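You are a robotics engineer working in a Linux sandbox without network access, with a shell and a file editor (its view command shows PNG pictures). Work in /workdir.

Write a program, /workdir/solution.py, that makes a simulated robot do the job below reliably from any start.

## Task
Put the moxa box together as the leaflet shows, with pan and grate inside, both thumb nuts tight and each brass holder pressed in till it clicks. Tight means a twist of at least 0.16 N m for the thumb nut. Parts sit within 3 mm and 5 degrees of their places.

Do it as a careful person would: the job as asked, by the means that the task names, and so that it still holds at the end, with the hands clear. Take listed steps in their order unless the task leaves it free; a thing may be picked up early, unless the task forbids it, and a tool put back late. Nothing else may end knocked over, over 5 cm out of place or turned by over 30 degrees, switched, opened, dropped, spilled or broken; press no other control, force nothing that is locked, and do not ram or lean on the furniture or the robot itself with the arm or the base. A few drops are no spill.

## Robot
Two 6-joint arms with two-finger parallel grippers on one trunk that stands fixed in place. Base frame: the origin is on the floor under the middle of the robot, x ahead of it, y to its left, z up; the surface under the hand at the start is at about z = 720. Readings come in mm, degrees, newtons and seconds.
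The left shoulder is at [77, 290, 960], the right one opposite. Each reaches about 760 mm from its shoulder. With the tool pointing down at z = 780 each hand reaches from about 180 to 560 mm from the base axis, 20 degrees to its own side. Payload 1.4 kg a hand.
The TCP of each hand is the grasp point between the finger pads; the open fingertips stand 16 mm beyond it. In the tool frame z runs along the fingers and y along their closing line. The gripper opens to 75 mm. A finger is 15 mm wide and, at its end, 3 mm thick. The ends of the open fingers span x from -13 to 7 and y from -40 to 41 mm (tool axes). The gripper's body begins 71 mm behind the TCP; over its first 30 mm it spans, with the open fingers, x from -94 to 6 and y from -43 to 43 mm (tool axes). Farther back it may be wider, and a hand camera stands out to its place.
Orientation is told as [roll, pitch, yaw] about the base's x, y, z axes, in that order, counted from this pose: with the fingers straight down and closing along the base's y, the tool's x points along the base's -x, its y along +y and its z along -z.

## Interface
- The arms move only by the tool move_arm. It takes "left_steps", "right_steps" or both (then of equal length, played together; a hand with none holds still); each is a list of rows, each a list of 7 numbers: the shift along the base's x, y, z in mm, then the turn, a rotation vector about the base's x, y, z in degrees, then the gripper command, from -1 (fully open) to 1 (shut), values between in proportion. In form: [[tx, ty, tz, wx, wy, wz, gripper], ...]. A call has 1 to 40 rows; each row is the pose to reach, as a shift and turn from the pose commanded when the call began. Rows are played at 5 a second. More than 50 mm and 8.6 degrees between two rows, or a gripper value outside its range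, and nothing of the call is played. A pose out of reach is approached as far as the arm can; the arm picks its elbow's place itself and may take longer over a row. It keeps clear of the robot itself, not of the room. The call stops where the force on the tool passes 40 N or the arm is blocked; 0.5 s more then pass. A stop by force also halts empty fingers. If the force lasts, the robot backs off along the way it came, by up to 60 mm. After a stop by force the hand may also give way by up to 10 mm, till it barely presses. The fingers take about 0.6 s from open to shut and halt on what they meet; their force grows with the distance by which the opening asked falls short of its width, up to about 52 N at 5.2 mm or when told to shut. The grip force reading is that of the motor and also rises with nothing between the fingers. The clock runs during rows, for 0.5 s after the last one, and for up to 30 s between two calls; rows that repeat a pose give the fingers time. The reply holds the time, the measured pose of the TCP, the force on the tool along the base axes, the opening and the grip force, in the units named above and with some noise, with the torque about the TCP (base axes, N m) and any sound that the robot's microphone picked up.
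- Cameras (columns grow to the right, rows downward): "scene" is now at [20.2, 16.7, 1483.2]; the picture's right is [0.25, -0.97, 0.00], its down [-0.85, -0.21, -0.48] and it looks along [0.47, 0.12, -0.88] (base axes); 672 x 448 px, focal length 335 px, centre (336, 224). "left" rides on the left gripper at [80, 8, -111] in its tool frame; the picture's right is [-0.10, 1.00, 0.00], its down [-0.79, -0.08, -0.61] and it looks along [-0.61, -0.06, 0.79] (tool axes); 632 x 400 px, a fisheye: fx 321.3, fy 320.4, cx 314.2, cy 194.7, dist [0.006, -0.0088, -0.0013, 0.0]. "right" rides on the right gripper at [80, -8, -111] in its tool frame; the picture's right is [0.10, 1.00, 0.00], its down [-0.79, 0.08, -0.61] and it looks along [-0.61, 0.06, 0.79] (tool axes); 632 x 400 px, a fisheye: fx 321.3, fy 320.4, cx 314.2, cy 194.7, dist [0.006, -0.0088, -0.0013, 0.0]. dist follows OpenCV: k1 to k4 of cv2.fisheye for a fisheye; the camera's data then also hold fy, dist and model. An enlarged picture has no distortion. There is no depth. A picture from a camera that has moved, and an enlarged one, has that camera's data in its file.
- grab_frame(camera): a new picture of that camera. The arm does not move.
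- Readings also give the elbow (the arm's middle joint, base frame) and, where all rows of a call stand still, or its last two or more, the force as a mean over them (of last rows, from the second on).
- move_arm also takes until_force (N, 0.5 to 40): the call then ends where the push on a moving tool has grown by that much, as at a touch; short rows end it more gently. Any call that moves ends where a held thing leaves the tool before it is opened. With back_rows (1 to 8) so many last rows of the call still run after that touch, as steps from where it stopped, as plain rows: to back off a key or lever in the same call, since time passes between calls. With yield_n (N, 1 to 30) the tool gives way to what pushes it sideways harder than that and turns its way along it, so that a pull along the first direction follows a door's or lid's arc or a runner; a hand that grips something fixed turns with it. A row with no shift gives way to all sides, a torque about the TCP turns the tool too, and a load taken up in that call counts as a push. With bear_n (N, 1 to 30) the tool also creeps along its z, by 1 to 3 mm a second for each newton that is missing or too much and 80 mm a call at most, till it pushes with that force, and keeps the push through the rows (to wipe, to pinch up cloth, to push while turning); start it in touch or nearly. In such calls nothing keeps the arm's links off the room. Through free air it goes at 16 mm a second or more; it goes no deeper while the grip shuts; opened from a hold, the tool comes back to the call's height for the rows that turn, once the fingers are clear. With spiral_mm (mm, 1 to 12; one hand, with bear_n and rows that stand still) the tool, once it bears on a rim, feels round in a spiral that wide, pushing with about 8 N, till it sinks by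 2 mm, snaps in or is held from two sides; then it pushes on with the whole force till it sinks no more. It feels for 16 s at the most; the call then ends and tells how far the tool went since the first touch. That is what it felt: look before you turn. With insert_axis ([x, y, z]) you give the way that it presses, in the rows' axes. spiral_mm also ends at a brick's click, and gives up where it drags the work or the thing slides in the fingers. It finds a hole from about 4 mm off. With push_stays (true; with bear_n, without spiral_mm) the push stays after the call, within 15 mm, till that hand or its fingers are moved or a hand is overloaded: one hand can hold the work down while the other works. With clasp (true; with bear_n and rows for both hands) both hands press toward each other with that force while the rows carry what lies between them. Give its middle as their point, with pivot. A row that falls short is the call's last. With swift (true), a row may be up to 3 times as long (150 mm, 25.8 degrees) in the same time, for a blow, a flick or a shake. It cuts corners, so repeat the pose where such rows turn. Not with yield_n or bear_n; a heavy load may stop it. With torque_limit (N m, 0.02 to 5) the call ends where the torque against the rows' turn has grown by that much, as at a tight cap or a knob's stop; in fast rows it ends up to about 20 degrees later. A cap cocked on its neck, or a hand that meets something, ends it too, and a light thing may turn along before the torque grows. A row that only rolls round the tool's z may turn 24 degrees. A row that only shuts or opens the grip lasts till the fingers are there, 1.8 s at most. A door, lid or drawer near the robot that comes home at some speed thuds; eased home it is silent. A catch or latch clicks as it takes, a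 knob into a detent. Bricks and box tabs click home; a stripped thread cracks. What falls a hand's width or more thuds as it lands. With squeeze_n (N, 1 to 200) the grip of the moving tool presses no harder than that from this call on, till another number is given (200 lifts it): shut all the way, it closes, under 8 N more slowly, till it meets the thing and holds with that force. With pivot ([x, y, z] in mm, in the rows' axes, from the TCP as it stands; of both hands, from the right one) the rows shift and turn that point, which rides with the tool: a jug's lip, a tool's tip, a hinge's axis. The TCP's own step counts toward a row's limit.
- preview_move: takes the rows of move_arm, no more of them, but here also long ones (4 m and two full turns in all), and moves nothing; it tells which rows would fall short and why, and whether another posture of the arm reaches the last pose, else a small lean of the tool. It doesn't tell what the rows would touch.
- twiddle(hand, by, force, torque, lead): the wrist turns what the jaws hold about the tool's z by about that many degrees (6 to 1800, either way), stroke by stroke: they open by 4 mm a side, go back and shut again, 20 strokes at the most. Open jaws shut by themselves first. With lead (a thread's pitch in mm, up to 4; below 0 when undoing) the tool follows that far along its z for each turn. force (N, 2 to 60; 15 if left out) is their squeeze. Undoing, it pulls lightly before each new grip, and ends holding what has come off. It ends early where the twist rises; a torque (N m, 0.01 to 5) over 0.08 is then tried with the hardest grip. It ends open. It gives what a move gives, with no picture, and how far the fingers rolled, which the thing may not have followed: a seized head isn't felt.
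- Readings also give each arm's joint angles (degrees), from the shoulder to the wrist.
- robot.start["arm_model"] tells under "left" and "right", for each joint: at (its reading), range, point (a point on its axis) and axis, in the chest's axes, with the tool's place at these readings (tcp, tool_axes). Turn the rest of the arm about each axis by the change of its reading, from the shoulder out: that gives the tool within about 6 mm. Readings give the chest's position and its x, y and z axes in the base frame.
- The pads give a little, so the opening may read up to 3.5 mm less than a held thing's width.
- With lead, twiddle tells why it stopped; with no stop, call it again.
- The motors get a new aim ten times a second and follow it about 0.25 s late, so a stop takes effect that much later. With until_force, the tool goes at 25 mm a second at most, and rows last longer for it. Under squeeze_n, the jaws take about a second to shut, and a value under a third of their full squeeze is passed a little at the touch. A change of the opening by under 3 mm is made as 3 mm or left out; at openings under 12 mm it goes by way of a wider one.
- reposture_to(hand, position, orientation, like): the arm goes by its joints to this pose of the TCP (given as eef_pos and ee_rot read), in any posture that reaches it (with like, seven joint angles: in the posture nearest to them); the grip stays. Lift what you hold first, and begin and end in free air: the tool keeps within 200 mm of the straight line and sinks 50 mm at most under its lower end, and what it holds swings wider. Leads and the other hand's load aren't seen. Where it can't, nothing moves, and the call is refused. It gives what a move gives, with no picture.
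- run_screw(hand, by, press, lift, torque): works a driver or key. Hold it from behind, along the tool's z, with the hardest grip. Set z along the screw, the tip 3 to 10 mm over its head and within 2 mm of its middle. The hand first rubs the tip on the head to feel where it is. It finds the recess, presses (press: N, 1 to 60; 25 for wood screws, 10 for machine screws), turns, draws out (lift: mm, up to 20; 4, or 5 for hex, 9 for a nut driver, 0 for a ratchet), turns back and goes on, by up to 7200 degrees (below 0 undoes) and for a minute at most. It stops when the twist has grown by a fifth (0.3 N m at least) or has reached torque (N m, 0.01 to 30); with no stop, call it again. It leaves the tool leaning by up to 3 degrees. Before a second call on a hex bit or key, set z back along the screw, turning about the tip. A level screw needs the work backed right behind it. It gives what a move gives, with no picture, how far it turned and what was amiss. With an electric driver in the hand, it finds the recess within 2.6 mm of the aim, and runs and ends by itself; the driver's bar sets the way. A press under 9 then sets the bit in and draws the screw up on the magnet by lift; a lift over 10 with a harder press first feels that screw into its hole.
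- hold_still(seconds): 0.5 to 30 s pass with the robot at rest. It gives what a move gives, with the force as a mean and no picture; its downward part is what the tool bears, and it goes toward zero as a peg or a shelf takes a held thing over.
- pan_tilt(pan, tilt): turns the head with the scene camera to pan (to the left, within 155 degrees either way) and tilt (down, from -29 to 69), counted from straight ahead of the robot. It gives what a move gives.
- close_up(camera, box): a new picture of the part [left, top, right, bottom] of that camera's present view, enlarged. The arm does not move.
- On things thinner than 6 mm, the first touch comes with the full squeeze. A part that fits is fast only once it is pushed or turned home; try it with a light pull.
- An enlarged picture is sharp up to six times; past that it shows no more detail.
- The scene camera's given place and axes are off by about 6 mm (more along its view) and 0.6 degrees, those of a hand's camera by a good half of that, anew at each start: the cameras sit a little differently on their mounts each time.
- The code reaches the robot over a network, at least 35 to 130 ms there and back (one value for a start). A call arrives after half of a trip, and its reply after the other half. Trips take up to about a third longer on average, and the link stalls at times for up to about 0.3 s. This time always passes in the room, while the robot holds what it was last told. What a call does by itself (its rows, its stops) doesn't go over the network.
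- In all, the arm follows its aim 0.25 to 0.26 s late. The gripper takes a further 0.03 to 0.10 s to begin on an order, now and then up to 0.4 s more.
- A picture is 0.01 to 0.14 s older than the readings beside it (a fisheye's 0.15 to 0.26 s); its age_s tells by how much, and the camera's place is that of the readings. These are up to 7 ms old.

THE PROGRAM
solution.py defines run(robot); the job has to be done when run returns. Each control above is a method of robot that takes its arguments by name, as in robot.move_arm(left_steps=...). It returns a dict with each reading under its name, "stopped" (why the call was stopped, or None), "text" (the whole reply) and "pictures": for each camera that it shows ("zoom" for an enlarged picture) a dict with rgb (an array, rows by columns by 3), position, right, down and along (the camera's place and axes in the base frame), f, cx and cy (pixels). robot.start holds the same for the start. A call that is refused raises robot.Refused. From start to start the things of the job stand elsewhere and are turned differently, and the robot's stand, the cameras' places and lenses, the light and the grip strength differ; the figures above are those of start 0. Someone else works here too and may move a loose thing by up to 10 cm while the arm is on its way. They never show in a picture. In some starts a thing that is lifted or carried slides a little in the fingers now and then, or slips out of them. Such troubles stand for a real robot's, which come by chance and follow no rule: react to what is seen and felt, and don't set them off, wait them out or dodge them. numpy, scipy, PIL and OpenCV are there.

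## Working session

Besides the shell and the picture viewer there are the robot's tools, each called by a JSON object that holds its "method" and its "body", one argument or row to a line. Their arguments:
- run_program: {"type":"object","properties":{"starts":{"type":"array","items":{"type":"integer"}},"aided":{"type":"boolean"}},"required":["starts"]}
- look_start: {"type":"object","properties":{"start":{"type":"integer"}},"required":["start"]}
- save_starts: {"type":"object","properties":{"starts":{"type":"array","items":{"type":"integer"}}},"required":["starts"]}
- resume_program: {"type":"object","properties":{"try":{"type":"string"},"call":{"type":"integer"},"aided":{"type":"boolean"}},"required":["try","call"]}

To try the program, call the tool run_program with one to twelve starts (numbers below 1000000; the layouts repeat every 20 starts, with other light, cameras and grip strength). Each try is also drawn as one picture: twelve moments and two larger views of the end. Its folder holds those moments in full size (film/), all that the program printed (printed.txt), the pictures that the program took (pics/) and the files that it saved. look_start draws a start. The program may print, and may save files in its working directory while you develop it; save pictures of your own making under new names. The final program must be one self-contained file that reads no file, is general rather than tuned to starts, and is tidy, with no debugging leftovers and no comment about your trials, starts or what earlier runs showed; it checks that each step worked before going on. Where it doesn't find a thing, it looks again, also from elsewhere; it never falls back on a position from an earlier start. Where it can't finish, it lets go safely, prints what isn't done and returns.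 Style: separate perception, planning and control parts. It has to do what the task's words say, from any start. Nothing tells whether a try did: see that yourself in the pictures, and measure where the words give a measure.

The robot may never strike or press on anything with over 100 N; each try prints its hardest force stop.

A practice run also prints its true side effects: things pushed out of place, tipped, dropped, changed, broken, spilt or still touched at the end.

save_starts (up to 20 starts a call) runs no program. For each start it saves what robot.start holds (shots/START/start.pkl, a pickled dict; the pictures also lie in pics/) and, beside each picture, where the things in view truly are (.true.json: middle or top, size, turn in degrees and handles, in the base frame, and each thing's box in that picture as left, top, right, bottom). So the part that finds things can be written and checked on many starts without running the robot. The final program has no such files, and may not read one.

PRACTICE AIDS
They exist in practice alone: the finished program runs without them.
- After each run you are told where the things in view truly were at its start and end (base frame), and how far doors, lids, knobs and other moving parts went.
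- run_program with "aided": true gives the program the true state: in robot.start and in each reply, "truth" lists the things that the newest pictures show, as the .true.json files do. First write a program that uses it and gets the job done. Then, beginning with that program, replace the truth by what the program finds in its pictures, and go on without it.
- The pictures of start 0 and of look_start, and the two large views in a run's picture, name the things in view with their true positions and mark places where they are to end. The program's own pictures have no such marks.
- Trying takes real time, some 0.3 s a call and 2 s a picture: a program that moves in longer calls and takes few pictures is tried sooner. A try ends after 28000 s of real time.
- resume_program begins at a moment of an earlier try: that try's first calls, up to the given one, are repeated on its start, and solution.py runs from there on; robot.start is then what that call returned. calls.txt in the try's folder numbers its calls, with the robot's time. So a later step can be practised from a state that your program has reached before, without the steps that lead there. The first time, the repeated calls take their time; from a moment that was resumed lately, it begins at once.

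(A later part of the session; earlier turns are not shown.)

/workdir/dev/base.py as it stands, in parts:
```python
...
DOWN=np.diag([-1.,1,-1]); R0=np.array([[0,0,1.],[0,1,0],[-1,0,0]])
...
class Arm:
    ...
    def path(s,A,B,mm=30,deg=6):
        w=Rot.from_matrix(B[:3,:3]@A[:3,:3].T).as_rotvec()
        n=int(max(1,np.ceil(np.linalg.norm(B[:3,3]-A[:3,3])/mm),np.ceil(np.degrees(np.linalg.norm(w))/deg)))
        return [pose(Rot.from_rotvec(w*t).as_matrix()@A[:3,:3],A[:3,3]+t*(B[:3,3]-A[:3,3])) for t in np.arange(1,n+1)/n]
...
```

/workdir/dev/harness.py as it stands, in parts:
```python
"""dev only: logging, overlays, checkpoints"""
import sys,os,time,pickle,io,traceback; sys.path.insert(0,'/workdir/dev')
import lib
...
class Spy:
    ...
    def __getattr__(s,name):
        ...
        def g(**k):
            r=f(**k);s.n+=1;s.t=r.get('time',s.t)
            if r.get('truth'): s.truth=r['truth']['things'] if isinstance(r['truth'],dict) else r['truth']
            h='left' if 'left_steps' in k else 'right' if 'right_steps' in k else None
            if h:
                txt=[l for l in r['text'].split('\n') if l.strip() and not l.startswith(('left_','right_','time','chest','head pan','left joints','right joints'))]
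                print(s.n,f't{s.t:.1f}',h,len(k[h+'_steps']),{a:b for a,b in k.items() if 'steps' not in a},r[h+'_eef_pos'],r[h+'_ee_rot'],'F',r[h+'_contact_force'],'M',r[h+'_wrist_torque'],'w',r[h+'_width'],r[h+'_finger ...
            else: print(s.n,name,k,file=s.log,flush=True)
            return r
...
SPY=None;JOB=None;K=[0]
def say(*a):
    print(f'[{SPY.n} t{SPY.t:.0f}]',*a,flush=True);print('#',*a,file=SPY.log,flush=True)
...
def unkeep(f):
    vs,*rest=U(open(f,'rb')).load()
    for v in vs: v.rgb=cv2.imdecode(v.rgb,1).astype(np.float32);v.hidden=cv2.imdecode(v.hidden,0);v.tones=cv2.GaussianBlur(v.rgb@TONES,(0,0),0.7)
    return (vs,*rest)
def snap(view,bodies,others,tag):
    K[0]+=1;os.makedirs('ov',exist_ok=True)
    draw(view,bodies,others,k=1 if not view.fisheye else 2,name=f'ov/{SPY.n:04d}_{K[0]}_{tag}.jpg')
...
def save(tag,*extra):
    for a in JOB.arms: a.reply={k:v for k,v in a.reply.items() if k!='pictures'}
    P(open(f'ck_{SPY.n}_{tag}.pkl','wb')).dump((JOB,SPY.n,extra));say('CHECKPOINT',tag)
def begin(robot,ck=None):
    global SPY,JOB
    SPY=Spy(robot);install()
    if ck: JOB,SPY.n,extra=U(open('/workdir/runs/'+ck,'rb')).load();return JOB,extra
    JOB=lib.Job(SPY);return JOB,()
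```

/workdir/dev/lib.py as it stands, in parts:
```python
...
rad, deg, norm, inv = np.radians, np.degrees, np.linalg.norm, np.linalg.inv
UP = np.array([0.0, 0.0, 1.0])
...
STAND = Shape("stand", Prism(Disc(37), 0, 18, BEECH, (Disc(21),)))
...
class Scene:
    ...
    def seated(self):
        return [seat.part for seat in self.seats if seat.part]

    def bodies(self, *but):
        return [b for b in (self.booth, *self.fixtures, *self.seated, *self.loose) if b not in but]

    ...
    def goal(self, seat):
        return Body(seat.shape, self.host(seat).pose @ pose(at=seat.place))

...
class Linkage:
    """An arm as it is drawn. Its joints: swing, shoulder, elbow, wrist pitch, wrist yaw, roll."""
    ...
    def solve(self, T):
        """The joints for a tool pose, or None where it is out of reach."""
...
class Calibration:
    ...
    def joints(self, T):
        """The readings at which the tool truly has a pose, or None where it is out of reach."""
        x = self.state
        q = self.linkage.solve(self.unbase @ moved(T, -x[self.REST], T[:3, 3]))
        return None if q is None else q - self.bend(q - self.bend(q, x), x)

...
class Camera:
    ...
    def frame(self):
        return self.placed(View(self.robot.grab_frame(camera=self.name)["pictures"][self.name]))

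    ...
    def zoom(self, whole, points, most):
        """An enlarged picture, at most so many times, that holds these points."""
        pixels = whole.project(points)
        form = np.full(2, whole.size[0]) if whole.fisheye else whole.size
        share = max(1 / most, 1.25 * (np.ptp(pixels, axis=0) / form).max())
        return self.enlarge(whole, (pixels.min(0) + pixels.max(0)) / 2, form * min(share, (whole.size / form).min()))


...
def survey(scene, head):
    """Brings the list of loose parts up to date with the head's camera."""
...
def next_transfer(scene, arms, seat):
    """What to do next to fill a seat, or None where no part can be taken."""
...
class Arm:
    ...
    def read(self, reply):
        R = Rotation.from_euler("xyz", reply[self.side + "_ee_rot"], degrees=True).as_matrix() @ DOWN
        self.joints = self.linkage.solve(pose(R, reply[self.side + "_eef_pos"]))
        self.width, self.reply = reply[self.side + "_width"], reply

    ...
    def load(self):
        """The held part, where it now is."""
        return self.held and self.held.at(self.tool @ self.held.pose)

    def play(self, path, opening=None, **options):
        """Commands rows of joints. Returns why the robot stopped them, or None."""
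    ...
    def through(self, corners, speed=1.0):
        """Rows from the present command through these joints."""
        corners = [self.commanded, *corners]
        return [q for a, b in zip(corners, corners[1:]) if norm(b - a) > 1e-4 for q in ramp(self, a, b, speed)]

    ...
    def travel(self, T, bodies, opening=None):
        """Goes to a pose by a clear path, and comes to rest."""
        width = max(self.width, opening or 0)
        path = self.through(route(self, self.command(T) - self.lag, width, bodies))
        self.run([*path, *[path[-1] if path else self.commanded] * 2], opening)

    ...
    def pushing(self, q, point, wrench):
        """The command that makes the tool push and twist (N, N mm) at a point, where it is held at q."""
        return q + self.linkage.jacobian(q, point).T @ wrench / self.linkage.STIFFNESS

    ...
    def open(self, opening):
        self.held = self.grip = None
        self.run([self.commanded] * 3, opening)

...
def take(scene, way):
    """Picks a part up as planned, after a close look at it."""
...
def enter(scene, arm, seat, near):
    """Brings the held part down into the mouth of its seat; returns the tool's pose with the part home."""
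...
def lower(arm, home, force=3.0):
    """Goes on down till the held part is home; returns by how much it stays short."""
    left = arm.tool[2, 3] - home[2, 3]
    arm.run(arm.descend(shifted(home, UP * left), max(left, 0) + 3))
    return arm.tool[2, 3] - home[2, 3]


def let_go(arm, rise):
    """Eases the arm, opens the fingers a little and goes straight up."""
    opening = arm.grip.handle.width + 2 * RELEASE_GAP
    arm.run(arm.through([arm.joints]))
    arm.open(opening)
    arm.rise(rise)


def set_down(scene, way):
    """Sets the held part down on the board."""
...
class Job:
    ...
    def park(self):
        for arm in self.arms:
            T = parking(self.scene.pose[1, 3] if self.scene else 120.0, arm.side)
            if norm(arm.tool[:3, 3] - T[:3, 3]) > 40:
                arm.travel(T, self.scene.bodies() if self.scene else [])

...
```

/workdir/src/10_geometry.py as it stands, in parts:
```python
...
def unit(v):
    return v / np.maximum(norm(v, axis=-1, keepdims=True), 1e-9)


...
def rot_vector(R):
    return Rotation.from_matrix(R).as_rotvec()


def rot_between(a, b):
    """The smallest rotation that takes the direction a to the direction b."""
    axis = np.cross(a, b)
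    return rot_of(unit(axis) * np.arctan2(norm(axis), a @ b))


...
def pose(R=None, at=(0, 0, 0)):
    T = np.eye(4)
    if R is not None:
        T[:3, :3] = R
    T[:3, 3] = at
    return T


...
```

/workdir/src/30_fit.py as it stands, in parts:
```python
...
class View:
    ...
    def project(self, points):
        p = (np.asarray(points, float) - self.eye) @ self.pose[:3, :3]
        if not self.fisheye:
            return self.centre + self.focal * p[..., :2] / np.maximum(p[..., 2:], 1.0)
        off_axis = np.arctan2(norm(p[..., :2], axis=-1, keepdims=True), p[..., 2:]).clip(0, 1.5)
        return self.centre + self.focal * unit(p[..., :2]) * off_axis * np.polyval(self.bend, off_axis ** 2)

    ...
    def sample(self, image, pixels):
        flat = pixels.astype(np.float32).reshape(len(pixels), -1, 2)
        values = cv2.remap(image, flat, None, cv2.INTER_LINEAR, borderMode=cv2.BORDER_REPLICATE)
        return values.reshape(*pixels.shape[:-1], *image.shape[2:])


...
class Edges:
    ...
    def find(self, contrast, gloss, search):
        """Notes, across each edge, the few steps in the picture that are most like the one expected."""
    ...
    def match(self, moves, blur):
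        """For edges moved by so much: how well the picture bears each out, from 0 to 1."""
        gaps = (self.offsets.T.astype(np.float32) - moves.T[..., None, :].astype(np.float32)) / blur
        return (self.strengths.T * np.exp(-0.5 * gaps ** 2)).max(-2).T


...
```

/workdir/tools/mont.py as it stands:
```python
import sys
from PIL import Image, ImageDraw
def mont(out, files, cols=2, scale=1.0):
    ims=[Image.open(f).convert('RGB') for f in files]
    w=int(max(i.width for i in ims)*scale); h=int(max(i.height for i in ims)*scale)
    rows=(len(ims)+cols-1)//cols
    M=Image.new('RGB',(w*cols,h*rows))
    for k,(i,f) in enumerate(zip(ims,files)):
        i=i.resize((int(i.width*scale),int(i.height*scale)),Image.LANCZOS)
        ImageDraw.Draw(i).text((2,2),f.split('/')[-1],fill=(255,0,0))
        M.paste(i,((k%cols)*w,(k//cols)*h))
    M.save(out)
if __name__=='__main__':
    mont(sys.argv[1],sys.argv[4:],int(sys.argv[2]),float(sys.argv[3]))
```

```bash
cd /workdir && cut -c1-190 runs/019*/printed.txt
```

```text
[125 t169] pose True rest [-0.1 -0.7  0. ] [0.05 0.21 0.09]
[126 t169] find brass holder OK m0.74 n152 moved [-0. -0.  0.] [-0.  0. -0.] err[ 0.6 -0.6  0.4] tilt 0.1/0 yaw -89.9/-11.0
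[127 t174] settle [-0.1  0.   0.4] [-0.1 -0.1 -0.1] lag [ 0.1  0.3  0.1 -0.2 -0.2 -0.1]
[132 t183] pose True rest [-0.3 -0.4  0.1] [-0.04  0.06 -0.12]
[132 t183] held brass holder OK m0.74 n49 moved [0.9 0.7 1.3] [ 0.  -0.6 -0.2] err[ 0.8  1.5 -0.1] tilt 0.6/2 yaw -118.0/-36.0
[133 t183] held brass holder OK m0.82 n84 moved [-1.  -1.1  0.2] [-1.1  0.1  0. ] err[-0.3  0.4  0.1] tilt 1.5/1 yaw -118.0/-36.0
[136 t193] settle [0.3 0.6 0.4] [ 0.1 -0.2 -0.1] lag [ 0.2 -0.   0.3 -0.8 -0.2 -0.1]
[138 t195] entered [-0.6 -0.4  8.6] [-0.1 -0.2  0. ] [0.6 1.5 0.4] 29.4 [([600.0, 109.0, 810.0], 0)] [] []
[140 t197] lowered [1.6 1.5 2.1] [ 0.3 -0.8  0. ] [0.5 0.3 1. ] 29.4 [([602.0, 111.0, 803.0], 1)] [] []
[140 t197] CHECKPOINT lowered
[142 t198] F3 None [ 1.3 -1.8 -0.2] [-0.1  0.   0. ] [-4.9 -3.5  3.5] 29.4 [([602.0, 111.0, 803.0], 0)] [] []
[144 t200] F6 None [-0.7 -0.1 -1.6] [-0.2  0.1  0. ] [-2.2 -1.4  5.7] 29.4 [([601.0, 111.0, 803.0], 0)] [] []
[146 t201] F9 None [-1.1  0.2 -2.5] [-0.2  0.3  0. ] [ 0.  -0.1  9.6] 29.4 [([602.0, 111.0, 803.0], 0)] [] []
[148 t203] F12 None [-2.4 -0.3 -5.2] [-0.1  0.5  0. ] [ 0.9 -0.5 11.4] 29.4 [([602.0, 111.0, 803.0], 1)] [] []
[150 t204] F15 None [-3.  -0.6 -6.5] [-0.3  0.6  0. ] [ 1.9  0.9 13. ] 29.1 [([602.0, 111.0, 803.0], 1)] [] []
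[152 t206] F18 None [ -5.8  -2.5 -10.2] [-0.5  1.5  0. ] [-1.2  0.5 17.6] 28.0 [([602.0, 111.0, 803.0], 0)] [] []
[154 t208] F21 None [ -7.9  -2.9 -13.4] [-0.9  2.   0. ] [-0.6  0.4 20.5] 28.0 [([602.0, 111.0, 802.0], 0)] [] ['heard']
[156 t210] F24 stopped in row 4 (right hand): the arm was blocked; the commanded pose is now the measured one [ 0.4  1.7 -2. ] [ 1.  -0.5  0. ] [-6.5 -5.7  5.3] 28.0 [([603.0, 112.0, 802.0],
[158 t216] F27 stopped in row 25 (right hand): the arm was blocked; the commanded pose is now the measured one [ 0.3  1.2 -2.5] [-0.7  1.3  0. ] [-9.5 -8.2  7.6] 27.7 [([603.0, 112.0, 802.0]
[160 t222] F30 stopped in row 27 (right hand): the arm was blocked; the commanded pose is now the measured one [ 0.6  1.8 -2.8] [-0.9  1.9  0. ] [-9.1 -8.   8. ] 27.7 [([604.0, 112.0, 802.0]
[162 t230] F33 stopped in row 29 (right hand): the arm was blocked (hand on something outside); the commanded pose is now the measured one [ 5.1 -1.  -0.1] [-0.3  0.7  0. ] [2.8 3.3 1.3] 27.
[164 t231] eased [-0.1  1.  -1.2] [ 0.1 -1.2  0. ] [2.  2.3 0.9] 27.7 [([601.0, 111.0, 802.0], 0)] [] ['stops so far']
[177 t249] pose True rest [ 0.1  0.2 -0.4] [0.1  0.08 0.19]
[178 t249] find brass holder OK m0.81 n153 moved [-0.  0.  0.] [-0.  0. -0.] err[0.1 0.1 0.6] tilt 0.3/0 yaw -89.9/-95.0
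[181 t260] settle [-0.4 -0.2  2.4] [-0.2 -0.2 -0.2] lag [-0.2 -0.2  0.5 -0.1 -0.1 -0.3]
[186 t270] pose True rest [-0.4 -1.7 -0.1] [0.03 0.09 0.05]
[186 t270] held brass holder OK m0.76 n20 moved [ 3.4 -2.1 -0.7] [ 0.8  3.6 -5.3] err[ 1.9 -2.1 -1.1] tilt 4.1/2 yaw -45.3/-37.0
[187 t270] held brass holder OK m0.82 n54 moved [-0.7  0.5  0.3] [-0.3 -0.7 -0.1] err[ 1.2 -1.6 -0.8] tilt 3.4/2 yaw -45.4/-37.0
[190 t280] settle [ 0.2 -0.5  0.5] [-0.1 -0.2 -0.3] lag [ 0.1 -0.1  0.5 -0.8 -0.2 -0.3]
[192 t282] entered [ 0.9 -0.6  9.8] [-0. -0.  0.] [ 0.7 -1.2  0. ] 27.7 [([601.0, 192.0, 812.0], 2)] [] ['stops so far']
[194 t284] lowered [ 2.4 -0.   1.4] [-0.2 -0.6  0. ] [-0.7  0.4  1.1] 27.7 [([602.0, 192.0, 804.0], 2)] [] ['stops so far']
[194 t284] CHECKPOINT lowered
[196 t286] F3 None [2.1 0.  0.5] [ 0.1 -0.4  0. ] [ 0.9 -0.3  3.4] 27.7 [([603.0, 192.0, 803.0], 2)] [] ['stops so far']
[198 t287] F6 None [ 1.6  1.  -0.8] [ 0.4 -0.1  0. ] [ 0.1 -0.8  5.8] 27.7 [([602.0, 192.0, 803.0], 2)] [] ['stops so far']
[200 t289] F9 None [ 0.4  1.  -2.5] [0.5 0.2 0. ] [ 0.2 -0.5  7.6] 27.7 [([602.0, 192.0, 803.0], 2)] [] ['stops so far']
[202 t290] F12 None [-1.4  0.8 -4.9] [0.7 0.7 0. ] [-1.1 -0.2 11.3] 27.7 [([602.0, 192.0, 803.0], 2)] [] ['stops so far']
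[204 t292] F15 None [-1.9  1.5 -6. ] [0.8 0.8 0. ] [ 0.1 -0.2 13.6] 27.7 [([602.0, 192.0, 803.0], 2)] [] ['stops so far']
[206 t293] F18 None [ -4.6   2.4 -10.1] [0.9 1.7 0. ] [ 0.   1.  16.3] 27.7 [([602.0, 192.0, 802.0], 0)] [] ['heard', 'stops so far']
[208 t295] F21 None [ -5.6   1.6 -11.3] [0.9 2.  0. ] [ 0.1 -1.  18.3] 27.7 [([602.0, 192.0, 802.0], 0)] [] ['stops so far']
[210 t296] F24 None [ -7.7   3.  -17. ] [1.  2.6 0. ] [ 1.  -0.3 20.8] 27.7 [([602.0, 192.0, 802.0], 0)] [] ['stops so far']
[212 t298] F27 stopped in row 4 (left hand): the arm was blocked; the commanded pose is now the measured one [ 4.  -2.8 -1.7] [-0.1 -1.7  0. ] [-7.8  1.8  8.6] 27.7 [([603.0, 191.0, 802.0], 
[214 t304] F30 stopped in row 23 (left hand): the arm was blocked; the commanded pose is now the measured one [ 3.4 -1.5 -5.8] [0.4 0.9 0. ] [-11.2   2.3  10.7] 27.7 [([604.0, 191.0, 802.0],
[216 t310] F33 stopped in row 25 (left hand): the force on the tool passed its limit at 40 N (the readings are from after the stop); the commanded pose is now the measured one [ 1.2 -3.1 -6.
[218 t311] eased [ 2.1 -0.8 -4.6] [0.4 1.6 0. ] [ 2.1 -1.1  1.8] 27.7 [([603.0, 191.0, 802.0], 0)] [] ['stops so far']
[222 t320] CHECKPOINT holders
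                                                                                                                                                                                              
```

```bash
cd /workdir && grep -E '^(14[0-9]|15[0-9]|16[0-3]|205|209|211) t' runs/019*/calls.log | cut -c1-330
```

```text
141 t198.3 right 4 {} [595.6, 110.7, 826.8] [-1.1, -56.4, 45.4] F [-4.9, -3.5, 3.5] M [-0.02, 0.0, 0.0] w 29.4 50.6 
143 t199.8 right 4 {} [593.7, 112.4, 825.5] [-1.1, -56.3, 45.7] F [-2.2, -1.4, 5.7] M [0.06, -0.04, -0.01] w 29.4 50.7 
145 t201.4 right 4 {} [593.4, 112.7, 824.6] [-0.8, -56.2, 45.4] F [0.0, -0.1, 9.6] M [0.01, -0.04, -0.01] w 29.4 51.0 
147 t202.9 right 4 {} [592.2, 112.2, 821.8] [-0.5, -56.1, 45.2] F [0.9, -0.5, 11.4] M [0.02, -0.09, -0.04] w 29.4 51.2 
149 t204.4 right 4 {} [591.6, 112.1, 820.5] [-0.6, -55.9, 45.5] F [1.9, 0.9, 13.0] M [0.09, -0.11, 0.0] w 29.1 51.2 
151 t205.9 right 4 {} [589.4, 110.3, 816.8] [0.3, -55.1, 44.6] F [-1.2, 0.5, 17.6] M [0.13, -0.1, -0.01] w 28.0 51.0 
153 t207.5 right 4 {} [587.6, 110.2, 813.6] [0.4, -54.4, 44.8] F [-0.6, 0.4, 20.5] M [0.07, -0.04, -0.01] w 28.0 51.3  heard: snap
155 t209.5 right 4 {} [594.4, 113.6, 824.9] [-0.3, -57.6, 45.0] F [-6.5, -5.7, 5.3] M [0.08, -0.22, -0.07] w 28.0 51.3 stopped in row 4 (right hand): the arm was blocked; the commanded pose is now the measured one stops so far: 1 stopped in row 4 (right hand): the arm was blocked; the commanded pose is now the measured one
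157 t215.7 right 25 {} [595.4, 114.0, 824.7] [-0.2, -55.1, 45.7] F [-9.5, -8.2, 7.6] M [0.09, -0.25, -0.05] w 27.7 50.9 stopped in row 25 (right hand): the arm was blocked; the commanded pose is now the measured one stops so far: 2 stopped in row 25 (right hand): the arm was blocked; the commanded pose is now the measured one
159 t222.3 right 27 {} [596.1, 114.7, 824.4] [0.3, -54.5, 45.5] F [-9.1, -8.0, 8.0] M [0.05, -0.26, 0.0] w 27.7 50.7 stopped in row 27 (right hand): the arm was blocked; the commanded pose is now the measured one stops so far: 3 stopped in row 27 (right hand): the arm was blocked; the commanded pose is now the measured one
161 t229.6 right 29 {} [599.9, 111.5, 826.9] [-0.4, -55.8, 45.8] F [2.8, 3.3, 1.3] M [-0.24, -0.12, -0.16] w 27.7 51.5 stopped in row 29 (right hand): the arm was blocked (hand on something outside); the commanded pose is now the measured one stops so far: 4 stopped in row 29 (right hand): the arm was blocked (hand on something 
163 t230.7 right 2 {} [593.6, 113.3, 825.8] [-2.3, -57.4, 47.0] F [2.0, 2.3, 0.9] M [-0.22, 0.11, 0.04] w 27.7 50.8  stops so far: 4
205 t293.2 left 4 {} [586.2, 197.0, 815.7] [0.9, -56.4, -16.6] F [0.0, 1.0, 16.3] M [-0.11, -0.03, -0.02] w 27.7 50.9  heard: snap stops so far: 4
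209 t296.3 left 4 {} [583.7, 197.5, 808.9] [0.6, -55.5, -16.3] F [1.0, -0.3, 20.8] M [-0.11, -0.15, 0.0] w 27.7 50.7  stops so far: 4
211 t298.3 left 4 {} [592.6, 192.6, 823.3] [0.9, -59.9, -16.8] F [-7.8, 1.8, 8.6] M [-0.1, -0.1, -0.05] w 27.7 50.5 stopped in row 4 (left hand): the arm was blocked; the commanded pose is now the measured one stops so far: 5 stopped in row 4 (left hand): the arm was blocked; the commanded pose is now the measured one
```

```bash
cd /workdir
cat > solution.py <<'E'
import sys; sys.path.insert(0,'/workdir/dev')
import harness as H, lib
from util import *
def run(robot):
    job,(home,)=H.begin(robot,'019_start1/ck_140_lowered.pkl');sc=job.scene;arm=job.arms[1];goal=sc.goal(sc.seats[5]);s=arm.side
    def rep(tag):
        T=arm.load.pose;p=T[:3,3]-goal.pose[:3,3];F=np.array(arm.reply[s+'_contact_force']);r=arm.reply
        v=arm.camera.frame()
        H.say(tag,p.round(1),deg(rot_vector(rot_between(UP,T[:3,2]))).round(1),F,arm.width,[(t['centre'],t['tilt']) for t in H.SPY.truth if 'holder' in t['name'] and norm(t['centre']-goal.middle)<25],r.get('heard'),r['stopped'])
    for F,n in ((10,10),(20,15),(30,20)):
        arm.read(H.SPY.move_arm(right_steps=[[0,0,0,0,0,0,1.]]*n,bear_n=F,insert_axis=[0,0,-1]));rep(f'bear {F}');print(arm.reply['text'][-300:])
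    arm.read(H.SPY.hold_still(seconds=1));rep('still')
    print(' '*1400)
E
python3 tools/mont.py v/a.png 2 1 runs/019_start1/ov/0133*.jpg runs/019_start1/ov/0187*.jpg
```

```text
(no output)
```

{"method": "resume_program", "body": {
  "try": "019_start1",
  "call": 140,
  "aided": true
}}

```text
start 1: the program ran to its end; ended at 207 s after 8 calls; force stops 1, the hardest at 40 N; side effects: moxa holder2 is still touched; picture: runs/020_start1/film.png
truly, at the start (base frame, mm): ash pan middle [388.0, 340.0, 743.0], turned -90.0 degrees; ember grate middle [393.0, 500.0, 743.0], turned -90.0 degrees; moxa box lid middle [543.0, 400.0, 752.0], turned -90.0 degrees; moxa stick middle [478.0, -55.0, 779.0], turned -90.0 degrees; moxa stick middle [478.0, -118.0, 779.0], turned -90.0 degrees; moxa stick middle [478.0, -181.0, 779.0], turned -90.0 degrees; moxa stick middle [478.0, -244.0, 779.0], turned -90.0 degrees; thumb nut middle [309.0, 262.0, 729.0], turned -103.0 degrees; thumb nut middle [440.0, 154.0, 743.0], turned 19.0 degrees; brass holder middle [297.0, 36.0, 734.0], turned -64.0 degrees; brass holder middle [575.0, 27.0, 750.0], turned -11.0 degrees; brass holder middle [575.0, -164.0, 750.0], turned -95.0 degrees; brass holder middle [343.0, -309.0, 734.0], turned 145.0 degrees; moxa box work board middle [488.0, 150.0, 736.0], turned -90.0 degrees; moxa box middle [568.0, 150.0, 775.0], turned -90.0 degrees
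truly, at the end (base frame, mm): ash pan middle [570.0, 150.0, 755.0], turned -90.0 degrees; ember grate middle [571.0, 151.0, 775.0], turned -90.0 degrees; moxa box lid middle [575.0, 152.0, 817.0], turned -90.0 degrees; moxa stick middle [478.0, -55.0, 779.0], turned -90.0 degrees; moxa stick middle [478.0, -118.0, 779.0], turned -90.0 degrees; thumb nut middle [309.0, 262.0, 729.0], turned -103.0 degrees; thumb nut middle [440.0, 154.0, 743.0], turned 19.0 degrees; brass holder middle [297.0, 36.0, 734.0], turned -64.0 degrees; brass holder middle [608.0, 113.0, 805.0], turned -22.0 degrees; brass holder middle [575.0, -164.0, 750.0], turned -95.0 degrees; moxa box middle [571.0, 151.0, 779.0], turned -90.0 degrees; moxa box work board middle [488.0, 150.0, 736.0], turned -90.0 degrees; moxa box leaflet middle [893.0, 164.0, 853.0], turned -89.0 degrees
44 t203] bear 20 [11.3  8.7 -2.2] [ 3.1 -2.4  0. ] [-16.4 -15.6  17.6] 27.7 [([609.0, 113.0, 805.0], 3)] None None
joint angles: [36.0, 66.9, 0.0, 55.7, -2.6, 82.0, -4.7]
right_elbow: [272.9, -145.8, 1063.1]
right joints allow a turn about the tool's z of: [120.0, -110.0]
chest position: [-0.6, -0.5, 960.1]
chest axes: [[1.0, 0.0, 0.0008], [0.0, 1.0, 0.0004], [-0.0008, -0.0004, 1.0]]
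head pan, tilt: [12.2, 57.0]
[146 t205] bear 30 [10.2  7.6  2. ] [ 4.3 -0.4  0. ] [-1.7 -1.9  3. ] 27.7 [([608.0, 113.0, 805.0], 5)] snap stopped in row 4 (right hand): the force on the tool passed its limit at 40 N (the readings are from after the stop); the commanded pose is now the measured one
01, 0.0002], [-0.0001, 1.0, 0.0001], [-0.0002, -0.0001, 1.0]]
head pan, tilt: [12.2, 57.0]
heard: snap
stops so far: 1, the hardest at 40 N
stopped in row 4 (right hand): the force on the tool passed its limit at 40 N (the readings are from after the stop); the commanded pose is now the measured one
[148 t206] still [10.3  7.5  2. ] [ 4.2 -0.4  0. ] [-1.7 -2.1  1.7] 27.7 [([608.0, 113.0, 805.0], 5)] None None
```

```bash
cd /workdir && cut -c1-250 runs/020*/printed.txt
```

```text
[142 t200] bear 10 [ 4.7  4.9 -0.9] [ 1.1 -1.8  0. ] [-6.1 -4.3  6.5] 27.7 [([604.0, 112.0, 803.0], 2)] None None
joint angles: [36.5, 65.4, 0.0, 57.0, -0.8, 83.6, -5.1]
right_elbow: [268.9, -145.0, 1070.0]
right joints allow a turn about the tool's z of: [120.0, -110.0]
chest position: [-0.1, -0.1, 960.0]
chest axes: [[1.0, 0.0, 0.0003], [0.0, 1.0, 0.0001], [-0.0003, -0.0001, 1.0]]
head pan, tilt: [12.2, 57.0]
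[144 t203] bear 20 [11.3  8.7 -2.2] [ 3.1 -2.4  0. ] [-16.4 -15.6  17.6] 27.7 [([609.0, 113.0, 805.0], 3)] None None
joint angles: [36.0, 66.9, 0.0, 55.7, -2.6, 82.0, -4.7]
right_elbow: [272.9, -145.8, 1063.1]
right joints allow a turn about the tool's z of: [120.0, -110.0]
chest position: [-0.6, -0.5, 960.1]
chest axes: [[1.0, 0.0, 0.0008], [0.0, 1.0, 0.0004], [-0.0008, -0.0004, 1.0]]
head pan, tilt: [12.2, 57.0]
[146 t205] bear 30 [10.2  7.6  2. ] [ 4.3 -0.4  0. ] [-1.7 -1.9  3. ] 27.7 [([608.0, 113.0, 805.0], 5)] snap stopped in row 4 (right hand): the force on the tool passed its limit at 40 N (the readings are from after the stop); the commanded pose is n
01, 0.0002], [-0.0001, 1.0, 0.0001], [-0.0002, -0.0001, 1.0]]
head pan, tilt: [12.2, 57.0]
heard: snap
stops so far: 1, the hardest at 40 N
stopped in row 4 (right hand): the force on the tool passed its limit at 40 N (the readings are from after the stop); the commanded pose is now the measured one
[148 t206] still [10.3  7.5  2. ] [ 4.2 -0.4  0. ] [-1.7 -2.1  1.7] 27.7 [([608.0, 113.0, 805.0], 5)] None None
                                                                                                                                                                                                                                                          
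```

View /workdir/v/a.png

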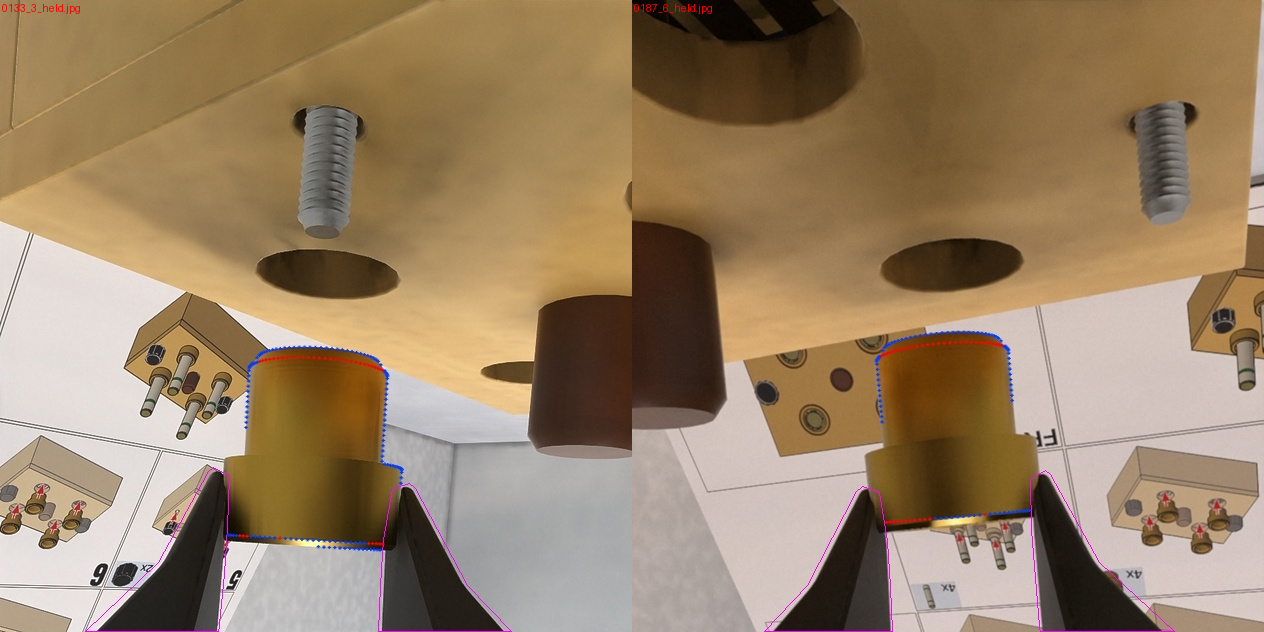

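```bash
cd /workdir
cat > solution.py <<'E'
import sys; sys.path.insert(0,'/workdir/dev')
import harness as H, lib
from util import *
def run(robot):
    job,(home,)=H.begin(robot,'019_start1/ck_140_lowered.pkl');sc=job.scene;arm=job.arms[1];goal=sc.goal(sc.seats[5]);s=arm.side
    def rep(tag):
        T=arm.load.pose;p=T[:3,3]-goal.pose[:3,3];F=np.array(arm.reply[s+'_contact_force']);r=arm.reply
        v=arm.camera.frame()
        H.say(tag,p.round(1),deg(rot_vector(rot_between(UP,T[:3,2]))).round(1),F,arm.width,[(t['centre'],t['tilt']) for t in H.SPY.truth if 'holder' in t['name'] and norm(t['centre']-goal.middle)<25],r.get('heard'),r['stopped'])
    for F,n in ((14,10),(30,10),(30,10)):
        arm.read(H.SPY.move_arm(right_steps=[[0,0,0,0,0,0,1.]]*n,bear_n=F,spiral_mm=1,insert_axis=[0,0,-1]));rep(f'bear {F}');print(arm.reply['text'].split('head pan')[1])
    arm.read(H.SPY.hold_still(seconds=1));rep('still')
    print(' '*1400)
E
```

```text
(no output)
```

{"method": "resume_program", "body": {
  "try": "019_start1",
  "call": 140,
  "aided": true
}}

```text
start 1: the program ran to its end; ended at 251 s after 8 calls; force stops 0; side effects: moxa holder2 is still touched; picture: runs/021_start1/film.png
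truly, at the start (base frame, mm): ash pan middle [388.0, 340.0, 743.0], turned -90.0 degrees; ember grate middle [393.0, 500.0, 743.0], turned -90.0 degrees; moxa box lid middle [543.0, 400.0, 752.0], turned -90.0 degrees; moxa stick middle [478.0, -55.0, 779.0], turned -90.0 degrees; moxa stick middle [478.0, -118.0, 779.0], turned -90.0 degrees; moxa stick middle [478.0, -181.0, 779.0], turned -90.0 degrees; moxa stick middle [478.0, -244.0, 779.0], turned -90.0 degrees; thumb nut middle [309.0, 262.0, 729.0], turned -103.0 degrees; thumb nut middle [440.0, 154.0, 743.0], turned 19.0 degrees; brass holder middle [297.0, 36.0, 734.0], turned -64.0 degrees; brass holder middle [575.0, 27.0, 750.0], turned -11.0 degrees; brass holder middle [575.0, -164.0, 750.0], turned -95.0 degrees; brass holder middle [343.0, -309.0, 734.0], turned 145.0 degrees; moxa box work board middle [488.0, 150.0, 736.0], turned -90.0 degrees; moxa box middle [568.0, 150.0, 775.0], turned -90.0 degrees
truly, at the end (base frame, mm): ember grate middle [569.0, 151.0, 771.0], turned -90.0 degrees; moxa box lid middle [570.0, 152.0, 812.0], turned -90.0 degrees; moxa stick middle [478.0, -55.0, 779.0], turned -90.0 degrees; moxa stick middle [478.0, -118.0, 779.0], turned -90.0 degrees; moxa stick middle [478.0, -181.0, 779.0], turned -90.0 degrees; thumb nut middle [309.0, 262.0, 729.0], turned -103.0 degrees; thumb nut middle [440.0, 154.0, 743.0], turned 19.0 degrees; brass holder middle [297.0, 36.0, 734.0], turned -64.0 degrees; brass holder middle [604.0, 113.0, 803.0], turned -21.0 degrees; brass holder middle [575.0, -164.0, 750.0], turned -94.0 degrees; moxa box middle [569.0, 151.0, 775.0], turned -90.0 degrees; moxa box work board middle [488.0, 150.0, 736.0], turned -90.0 degrees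; moxa box leaflet middle [893.0, 164.0, 853.0], turned -89.0 degrees
[142 t215] bear 14 [ 5.9  6.7 -1. ] [ 5.4 -6.6  0. ] [-4.7 -3.9  9.1] 27.7 [([604.0, 113.0, 803.0], 5)] None None
, tilt: [12.2, 57.0]
[144 t232] bear 30 [ 6.9  6.4 -1. ] [ 6.  -7.2  0. ] [-5.4 -4.   9. ] 27.7 [([604.0, 113.0, 803.0], 5)] None None
, tilt: [12.2, 57.0]
[146 t249] bear 30 [ 7.7  6.1 -1.1] [ 6.4 -7.8  0. ] [-5.  -4.3  8.8] 27.7 [([604.0, 113.0, 804.0], 5)] None None
, tilt: [12.2, 57.0]
[148 t251] still [ 7.7  6.  -1.2] [ 6.4 -7.9  0. ] [-4.5 -3.1  8.4] 27.7 [([604.0, 113.0, 803.0], 6)] None None
```

```bash
cd /workdir && cut -c1-350 runs/021*/printed.txt
```

```text
[142 t215] bear 14 [ 5.9  6.7 -1. ] [ 5.4 -6.6  0. ] [-4.7 -3.9  9.1] 27.7 [([604.0, 113.0, 803.0], 5)] None None
, tilt: [12.2, 57.0]
[144 t232] bear 30 [ 6.9  6.4 -1. ] [ 6.  -7.2  0. ] [-5.4 -4.   9. ] 27.7 [([604.0, 113.0, 803.0], 5)] None None
, tilt: [12.2, 57.0]
[146 t249] bear 30 [ 7.7  6.1 -1.1] [ 6.4 -7.8  0. ] [-5.  -4.3  8.8] 27.7 [([604.0, 113.0, 804.0], 5)] None None
, tilt: [12.2, 57.0]
[148 t251] still [ 7.7  6.  -1.2] [ 6.4 -7.9  0. ] [-4.5 -3.1  8.4] 27.7 [([604.0, 113.0, 803.0], 6)] None None
                                                                                                                                                                                                                                                                                                                                                              
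```

```bash
cd /workdir
cat > solution.py <<'E'
import sys; sys.path.insert(0,'/workdir/dev')
import harness as H, lib
from util import *
def run(robot):
    job,_=H.begin(robot,'019_start1/ck_222_holders.pkl');sc=job.scene
    for i,seat in enumerate(sc.seats[9:11]):
        for k in range(4):
            try:
                survey(sc,job.head);way=next_transfer(sc,job.arms,seat);take(sc,way)
                if way.seat: break
                set_down(sc,way);job.park()
            except Mishap as e: H.say(e);job.park()
        arm=way.arm;goal=sc.goal(way.seat);s=arm.side
        def rep(tag):
            T=arm.load.pose;p=T[:3,3]-goal.pose[:3,3];F=np.array(arm.reply[s+'_contact_force']);h=arm.reply.get('heard')
            arm.camera.frame()
            H.say(tag,p.round(1),deg(rot_vector(rot_between(UP,T[:3,2]))).round(1),F,arm.width,[(t['centre'],t['tilt']) for t in H.SPY.truth if 'stick' in t['name'] and norm(t['centre']-goal.middle)<45],h)
        home=enter(sc,arm,way.seat,way.drop.tool);rep('entered')
        lower(arm,home);rep('lowered')
        for F in (2,4,6) if i else ():
            st=arm.play(arm.through([arm.pushing(arm.model.joints(home),goal.middle,np.r_[0,0,-F,0,0,0])],0.3));rep(f'F{F} {st}')
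        let_go(arm,50);seat.part=goal;job.park()
    H.save('sticks')
    w=job.head.frame();z=job.head.zoom(w,sc.box.skin,6);H.snap(z,sc.seated[2:],sc.bodies(),'end')
    z=job.head.zoom(w,np.array([(893,40,730),(893,290,980.)]),6);cv2.imwrite('leaf.png',z.rgb[:,:,::-1])
    print(' '*1400)
E
```

```text
(no output)
```

{"method": "resume_program", "body": {
  "try": "019_start1",
  "call": 222,
  "aided": true
}}

```text
start 1: the program crashed; ended at 425 s after 60 calls; force stops 1, the hardest at 40 N; side effects: none; picture: runs/022_start1/film.png
truly, at the start (base frame, mm): ash pan middle [388.0, 340.0, 743.0], turned -90.0 degrees; ember grate middle [393.0, 500.0, 743.0], turned -90.0 degrees; moxa box lid middle [543.0, 400.0, 752.0], turned -90.0 degrees; moxa stick middle [478.0, -55.0, 779.0], turned -90.0 degrees; moxa stick middle [478.0, -118.0, 779.0], turned -90.0 degrees; moxa stick middle [478.0, -181.0, 779.0], turned -90.0 degrees; moxa stick middle [478.0, -244.0, 779.0], turned -90.0 degrees; thumb nut middle [309.0, 262.0, 729.0], turned -103.0 degrees; thumb nut middle [440.0, 154.0, 743.0], turned 19.0 degrees; brass holder middle [297.0, 36.0, 734.0], turned -64.0 degrees; brass holder middle [575.0, 27.0, 750.0], turned -11.0 degrees; brass holder middle [575.0, -164.0, 750.0], turned -95.0 degrees; brass holder middle [343.0, -309.0, 734.0], turned 145.0 degrees; moxa box work board middle [488.0, 150.0, 736.0], turned -90.0 degrees; moxa box middle [568.0, 150.0, 775.0], turned -90.0 degrees
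truly, at the end (base frame, mm): ash pan middle [569.0, 150.0, 751.0], turned -90.0 degrees; ember grate middle [569.0, 150.0, 771.0], turned -90.0 degrees; moxa box lid middle [569.0, 151.0, 812.0], turned -90.0 degrees; moxa stick middle [478.0, -55.0, 779.0], turned -91.0 degrees; moxa stick middle [478.0, -118.0, 779.0], turned -90.0 degrees; moxa stick middle [478.0, -181.0, 779.0], turned -90.0 degrees; moxa stick middle [478.0, -244.0, 779.0], turned -90.0 degrees; thumb nut middle [309.0, 262.0, 729.0], turned -103.0 degrees; thumb nut middle [440.0, 154.0, 743.0], turned 19.0 degrees; brass holder middle [297.0, 36.0, 734.0], turned -64.0 degrees; brass holder middle [602.0, 111.0, 802.0], turned -22.0 degrees; brass holder middle [602.0, 191.0, 802.0], turned -38.0 degrees; brass holder middle [343.0, -309.0, 734.0], turned 145.0 degrees
[231 t328] pose True rest [ 0.3  0.  -0.2] [-0.1  -0.01 -0.06]
[232 t328] find moxa stick OK m0.68 n190 moved [-0.3  1.2  1.9] [1.4 1.5 0. ] err[-1.4  1.3  1.8] tilt 2.0/0 yaw -90.0/-90.0
[235 t338] settle [ 5.2 -2.4 10.8] [-2.6 -2.7  0.1] lag [ 0.5 -1.   1.  -1.  -0.4  0.4]
[236 t341] the fingers met something beside the moxa stick
[246 t354] pose True rest [ 0.6  0.2 -0.1] [-0.03  0.   -0.06]
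[247 t354] find moxa stick OK m0.67 n183 moved [ 0.1 -0.   0.1] [ 0.1 -0.1 -0. ] err[-1.2  1.2  2. ] tilt 2.0/0 yaw -90.0/-90.0
[250 t364] settle [ 5.9 -3.7 10.5] [-2.7 -2.9 -0.2] lag [ 0.5 -1.   1.  -1.  -0.6  0.4]
[251 t367] the fingers met something beside the moxa stick
[261 t380] pose True rest [ 0.5  0.1 -0.1] [-0.04 -0.03 -0.07]
[262 t380] find moxa stick OK m0.70 n183 moved [-0.1 -0.  -0.1] [-0.4  0.2  0. ] err[-1.3  1.2  1.9] tilt 1.8/0 yaw -90.0/-91.0
[265 t390] settle [ 5.6 -4.  12.4] [-2.2 -2.9 -0.2] lag [ 0.3 -1.   1.  -1.   0.3  0.5]
[266 t393] the fingers met something beside the moxa stick
[276 t406] pose True rest [ 0.8  0.6 -0.1] [-0.08 -0.06 -0.01]
[277 t406] find moxa stick OK m0.70 n187 moved [-0.1 -0.2 -0. ] [ 0.1 -0.1 -0. ] err[-1.5  1.   1.8] tilt 1.8/0 yaw -90.0/-91.0
[280 t416] settle [ 5.4 -3.  11.3] [-2.3 -2.7 -0.3] lag [ 0.4 -1.   1.  -1.  -0.1  0.5]
[281 t419] the fingers met something beside the moxa stick
Traceback (most recent call last):
  File "solution.py", line 18, in run
    home=enter(sc,arm,way.seat,way.drop.tool);rep('entered')
  File "/workdir/dev/lib.py", line 1800, in enter
    home = aim(scene, arm, seat, near)
  File "/workdir/dev/lib.py", line 1788, in aim
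    if arm.grip.handle.flipped:
       ^^^^^^^^^^^^^^^
AttributeError: 'NoneType' object has no attribute 'handle'
```

```bash
cd /workdir && cut -c1-190 runs/022*/printed.txt; ls runs/022*/ov
```

```text
[231 t328] pose True rest [ 0.3  0.  -0.2] [-0.1  -0.01 -0.06]
[232 t328] find moxa stick OK m0.68 n190 moved [-0.3  1.2  1.9] [1.4 1.5 0. ] err[-1.4  1.3  1.8] tilt 2.0/0 yaw -90.0/-90.0
[235 t338] settle [ 5.2 -2.4 10.8] [-2.6 -2.7  0.1] lag [ 0.5 -1.   1.  -1.  -0.4  0.4]
[236 t341] the fingers met something beside the moxa stick
[246 t354] pose True rest [ 0.6  0.2 -0.1] [-0.03  0.   -0.06]
[247 t354] find moxa stick OK m0.67 n183 moved [ 0.1 -0.   0.1] [ 0.1 -0.1 -0. ] err[-1.2  1.2  2. ] tilt 2.0/0 yaw -90.0/-90.0
[250 t364] settle [ 5.9 -3.7 10.5] [-2.7 -2.9 -0.2] lag [ 0.5 -1.   1.  -1.  -0.6  0.4]
[251 t367] the fingers met something beside the moxa stick
[261 t380] pose True rest [ 0.5  0.1 -0.1] [-0.04 -0.03 -0.07]
[262 t380] find moxa stick OK m0.70 n183 moved [-0.1 -0.  -0.1] [-0.4  0.2  0. ] err[-1.3  1.2  1.9] tilt 1.8/0 yaw -90.0/-91.0
[265 t390] settle [ 5.6 -4.  12.4] [-2.2 -2.9 -0.2] lag [ 0.3 -1.   1.  -1.   0.3  0.5]
[266 t393] the fingers met something beside the moxa stick
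[276 t406] pose True rest [ 0.8  0.6 -0.1] [-0.08 -0.06 -0.01]
[277 t406] find moxa stick OK m0.70 n187 moved [-0.1 -0.2 -0. ] [ 0.1 -0.1 -0. ] err[-1.5  1.   1.8] tilt 1.8/0 yaw -90.0/-91.0
[280 t416] settle [ 5.4 -3.  11.3] [-2.3 -2.7 -0.3] lag [ 0.4 -1.   1.  -1.  -0.1  0.5]
[281 t419] the fingers met something beside the moxa stick
Traceback (most recent call last):
  File "solution.py", line 18, in run
    home=enter(sc,arm,way.seat,way.drop.tool);rep('entered')
  File "/workdir/dev/lib.py", line 1800, in enter
    home = aim(scene, arm, seat, near)
  File "/workdir/dev/lib.py", line 1788, in aim
    if arm.grip.handle.flipped:
       ^^^^^^^^^^^^^^^
AttributeError: 'NoneType' object has no attribute 'handle'
0232_1_find.jpg
0247_2_find.jpg
0262_3_find.jpg
0277_4_find.jpg
```

```bash
cd /workdir && grep -E '^(23[0-7]) t' runs/022*/calls.log | cut -c1-200; python3 - <<'E'
import sys; sys.path.insert(0,'dev')
from util import *
import base
L=Linkage('right')
import re
for l in open('runs/022_start1/calls.log'):
    m=re.match(r'(23\d) t\S+ (right|left) \d+ \{.*?\} (\[.*?\]) (\[.*?\])',l)
    if m:
        L=Linkage(m[2]);R=Rotation.from_euler('xyz',eval(m[4]),degrees=True).as_matrix()@DOWN;print(m[1],deg(L.solve(pose(R,eval(m[3])))))
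E
python3 tools/mont.py v/a.png 1 0.7 runs/022_start1/ov/0232*.jpg
```

```text
230 t328.1 left 24 {} [463.6, -48.6, 855.9] [-1.2, -30.2, -39.9] F [-0.7, 0.1, -0.4] M [-0.04, -0.01, -0.01] w 29.7 0.1  stops so far: 7, the hardest at 40 N
233 t331.7 left 13 {} [464.4, -51.0, 831.1] [-1.2, -28.3, -39.6] F [0.7, 0.0, -0.1] M [0.04, -0.03, 0.01] w 29.7 0.1  stops so far: 7, the hardest at 40 N
234 t335.1 left 14 {} [465.8, -49.5, 838.0] [-0.9, -29.3, -39.9] F [0.5, -0.6, 0.5] M [0.03, -0.02, 0.0] w 29.7 0.1  stops so far: 7, the hardest at 40 N
235 t338.3 left 13 {} [467.0, -50.3, 838.9] [-0.7, -29.4, -40.2] F [0.5, 0.2, -0.2] M [-0.07, -0.03, -0.02] w 29.7 0.1  stops so far: 7, the hardest at 40 N
236 t340.7 left 9 {} [468.3, -48.9, 808.3] [-1.0, -29.5, -39.9] F [2.2, -2.3, -0.1] M [0.03, -0.01, 0.01] w 29.7 0.0  stops so far: 7, the hardest at 40 N
237 t346.6 left 25 {} [232.1, 482.5, 1013.0] [0.3, -5.0, 19.7] F [1.4, 0.7, 0.0] M [0.02, 0.02, 0.06] w 29.7 0.1  stops so far: 7, the hardest at 40 N
230 [-40.49  44.75  73.19  31.85  -0.9   -0.51]
233 [-40.66  48.65  71.45  31.59  -0.7   -0.94]
234 [-40.51  47.29  72.59  30.82  -0.6   -0.53]
235 [-40.53  47.49  72.04  31.07  -0.54  -0.29]
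236 [-40.23  49.86  75.08  25.56  -0.84  -0.29]
237 [43.76  0.16 96.25 78.9  -1.76 23.98]
```

View /workdir/v/a.png

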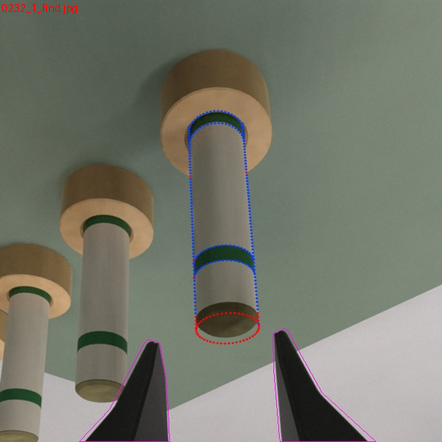

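```bash
cd /workdir
cat > dev/v2.py <<'E'
import harness as H,glob
from util import *
for f in sorted(glob.glob('/workdir/runs/022*/fits/*find.pkl'))[:2]:
    vs,body,others,args,(c,t)=H.unkeep(f);v=vs[0]
    for o in [b for b in others if b.shape is STAND][:2]:
        p=o.pose[:3,3];d=unit((v.eye-p)*[1,1,0]);z=np.arange(10,96,.5);P=p+9*d+z[:,None]*UP
        s=v.sample(v.rgb,v.project(P));g=s.sum(1);dg=np.gradient(g)
        print(p,[(z[i],round(dg[i])) for i in range(1,len(z)-1) if abs(dg[i])>8 and abs(dg[i])>=abs(dg[i-1]) and abs(dg[i])>abs(dg[i+1])])
E
cd dev; python3 v2.py
```

```text
[467.17 -55.09 734.  ] [(np.float64(16.0), -126), (np.float64(20.5), 110), (np.float64(69.0), -103), (np.float64(74.5), 111), (np.float64(88.5), -100), (np.float64(92.5), 11)]
[ 467.03 -118.09  734.  ] [(np.float64(17.0), -128), (np.float64(21.0), 101), (np.float64(69.5), -103), (np.float64(75.0), 92), (np.float64(88.5), -75), (np.float64(91.0), 24), (np.float64(92.0), 16), (np.float64(93.5), -10)]
[467.17 -55.09 734.  ] [(np.float64(16.0), -138), (np.float64(18.0), 10), (np.float64(20.5), 107), (np.float64(69.5), -104), (np.float64(74.5), 110), (np.float64(88.5), -103)]
[ 467.03 -118.09  734.  ] [(np.float64(17.0), -134), (np.float64(21.0), 106), (np.float64(69.5), -100), (np.float64(75.0), 101), (np.float64(88.5), -73), (np.float64(91.0), 23)]
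```

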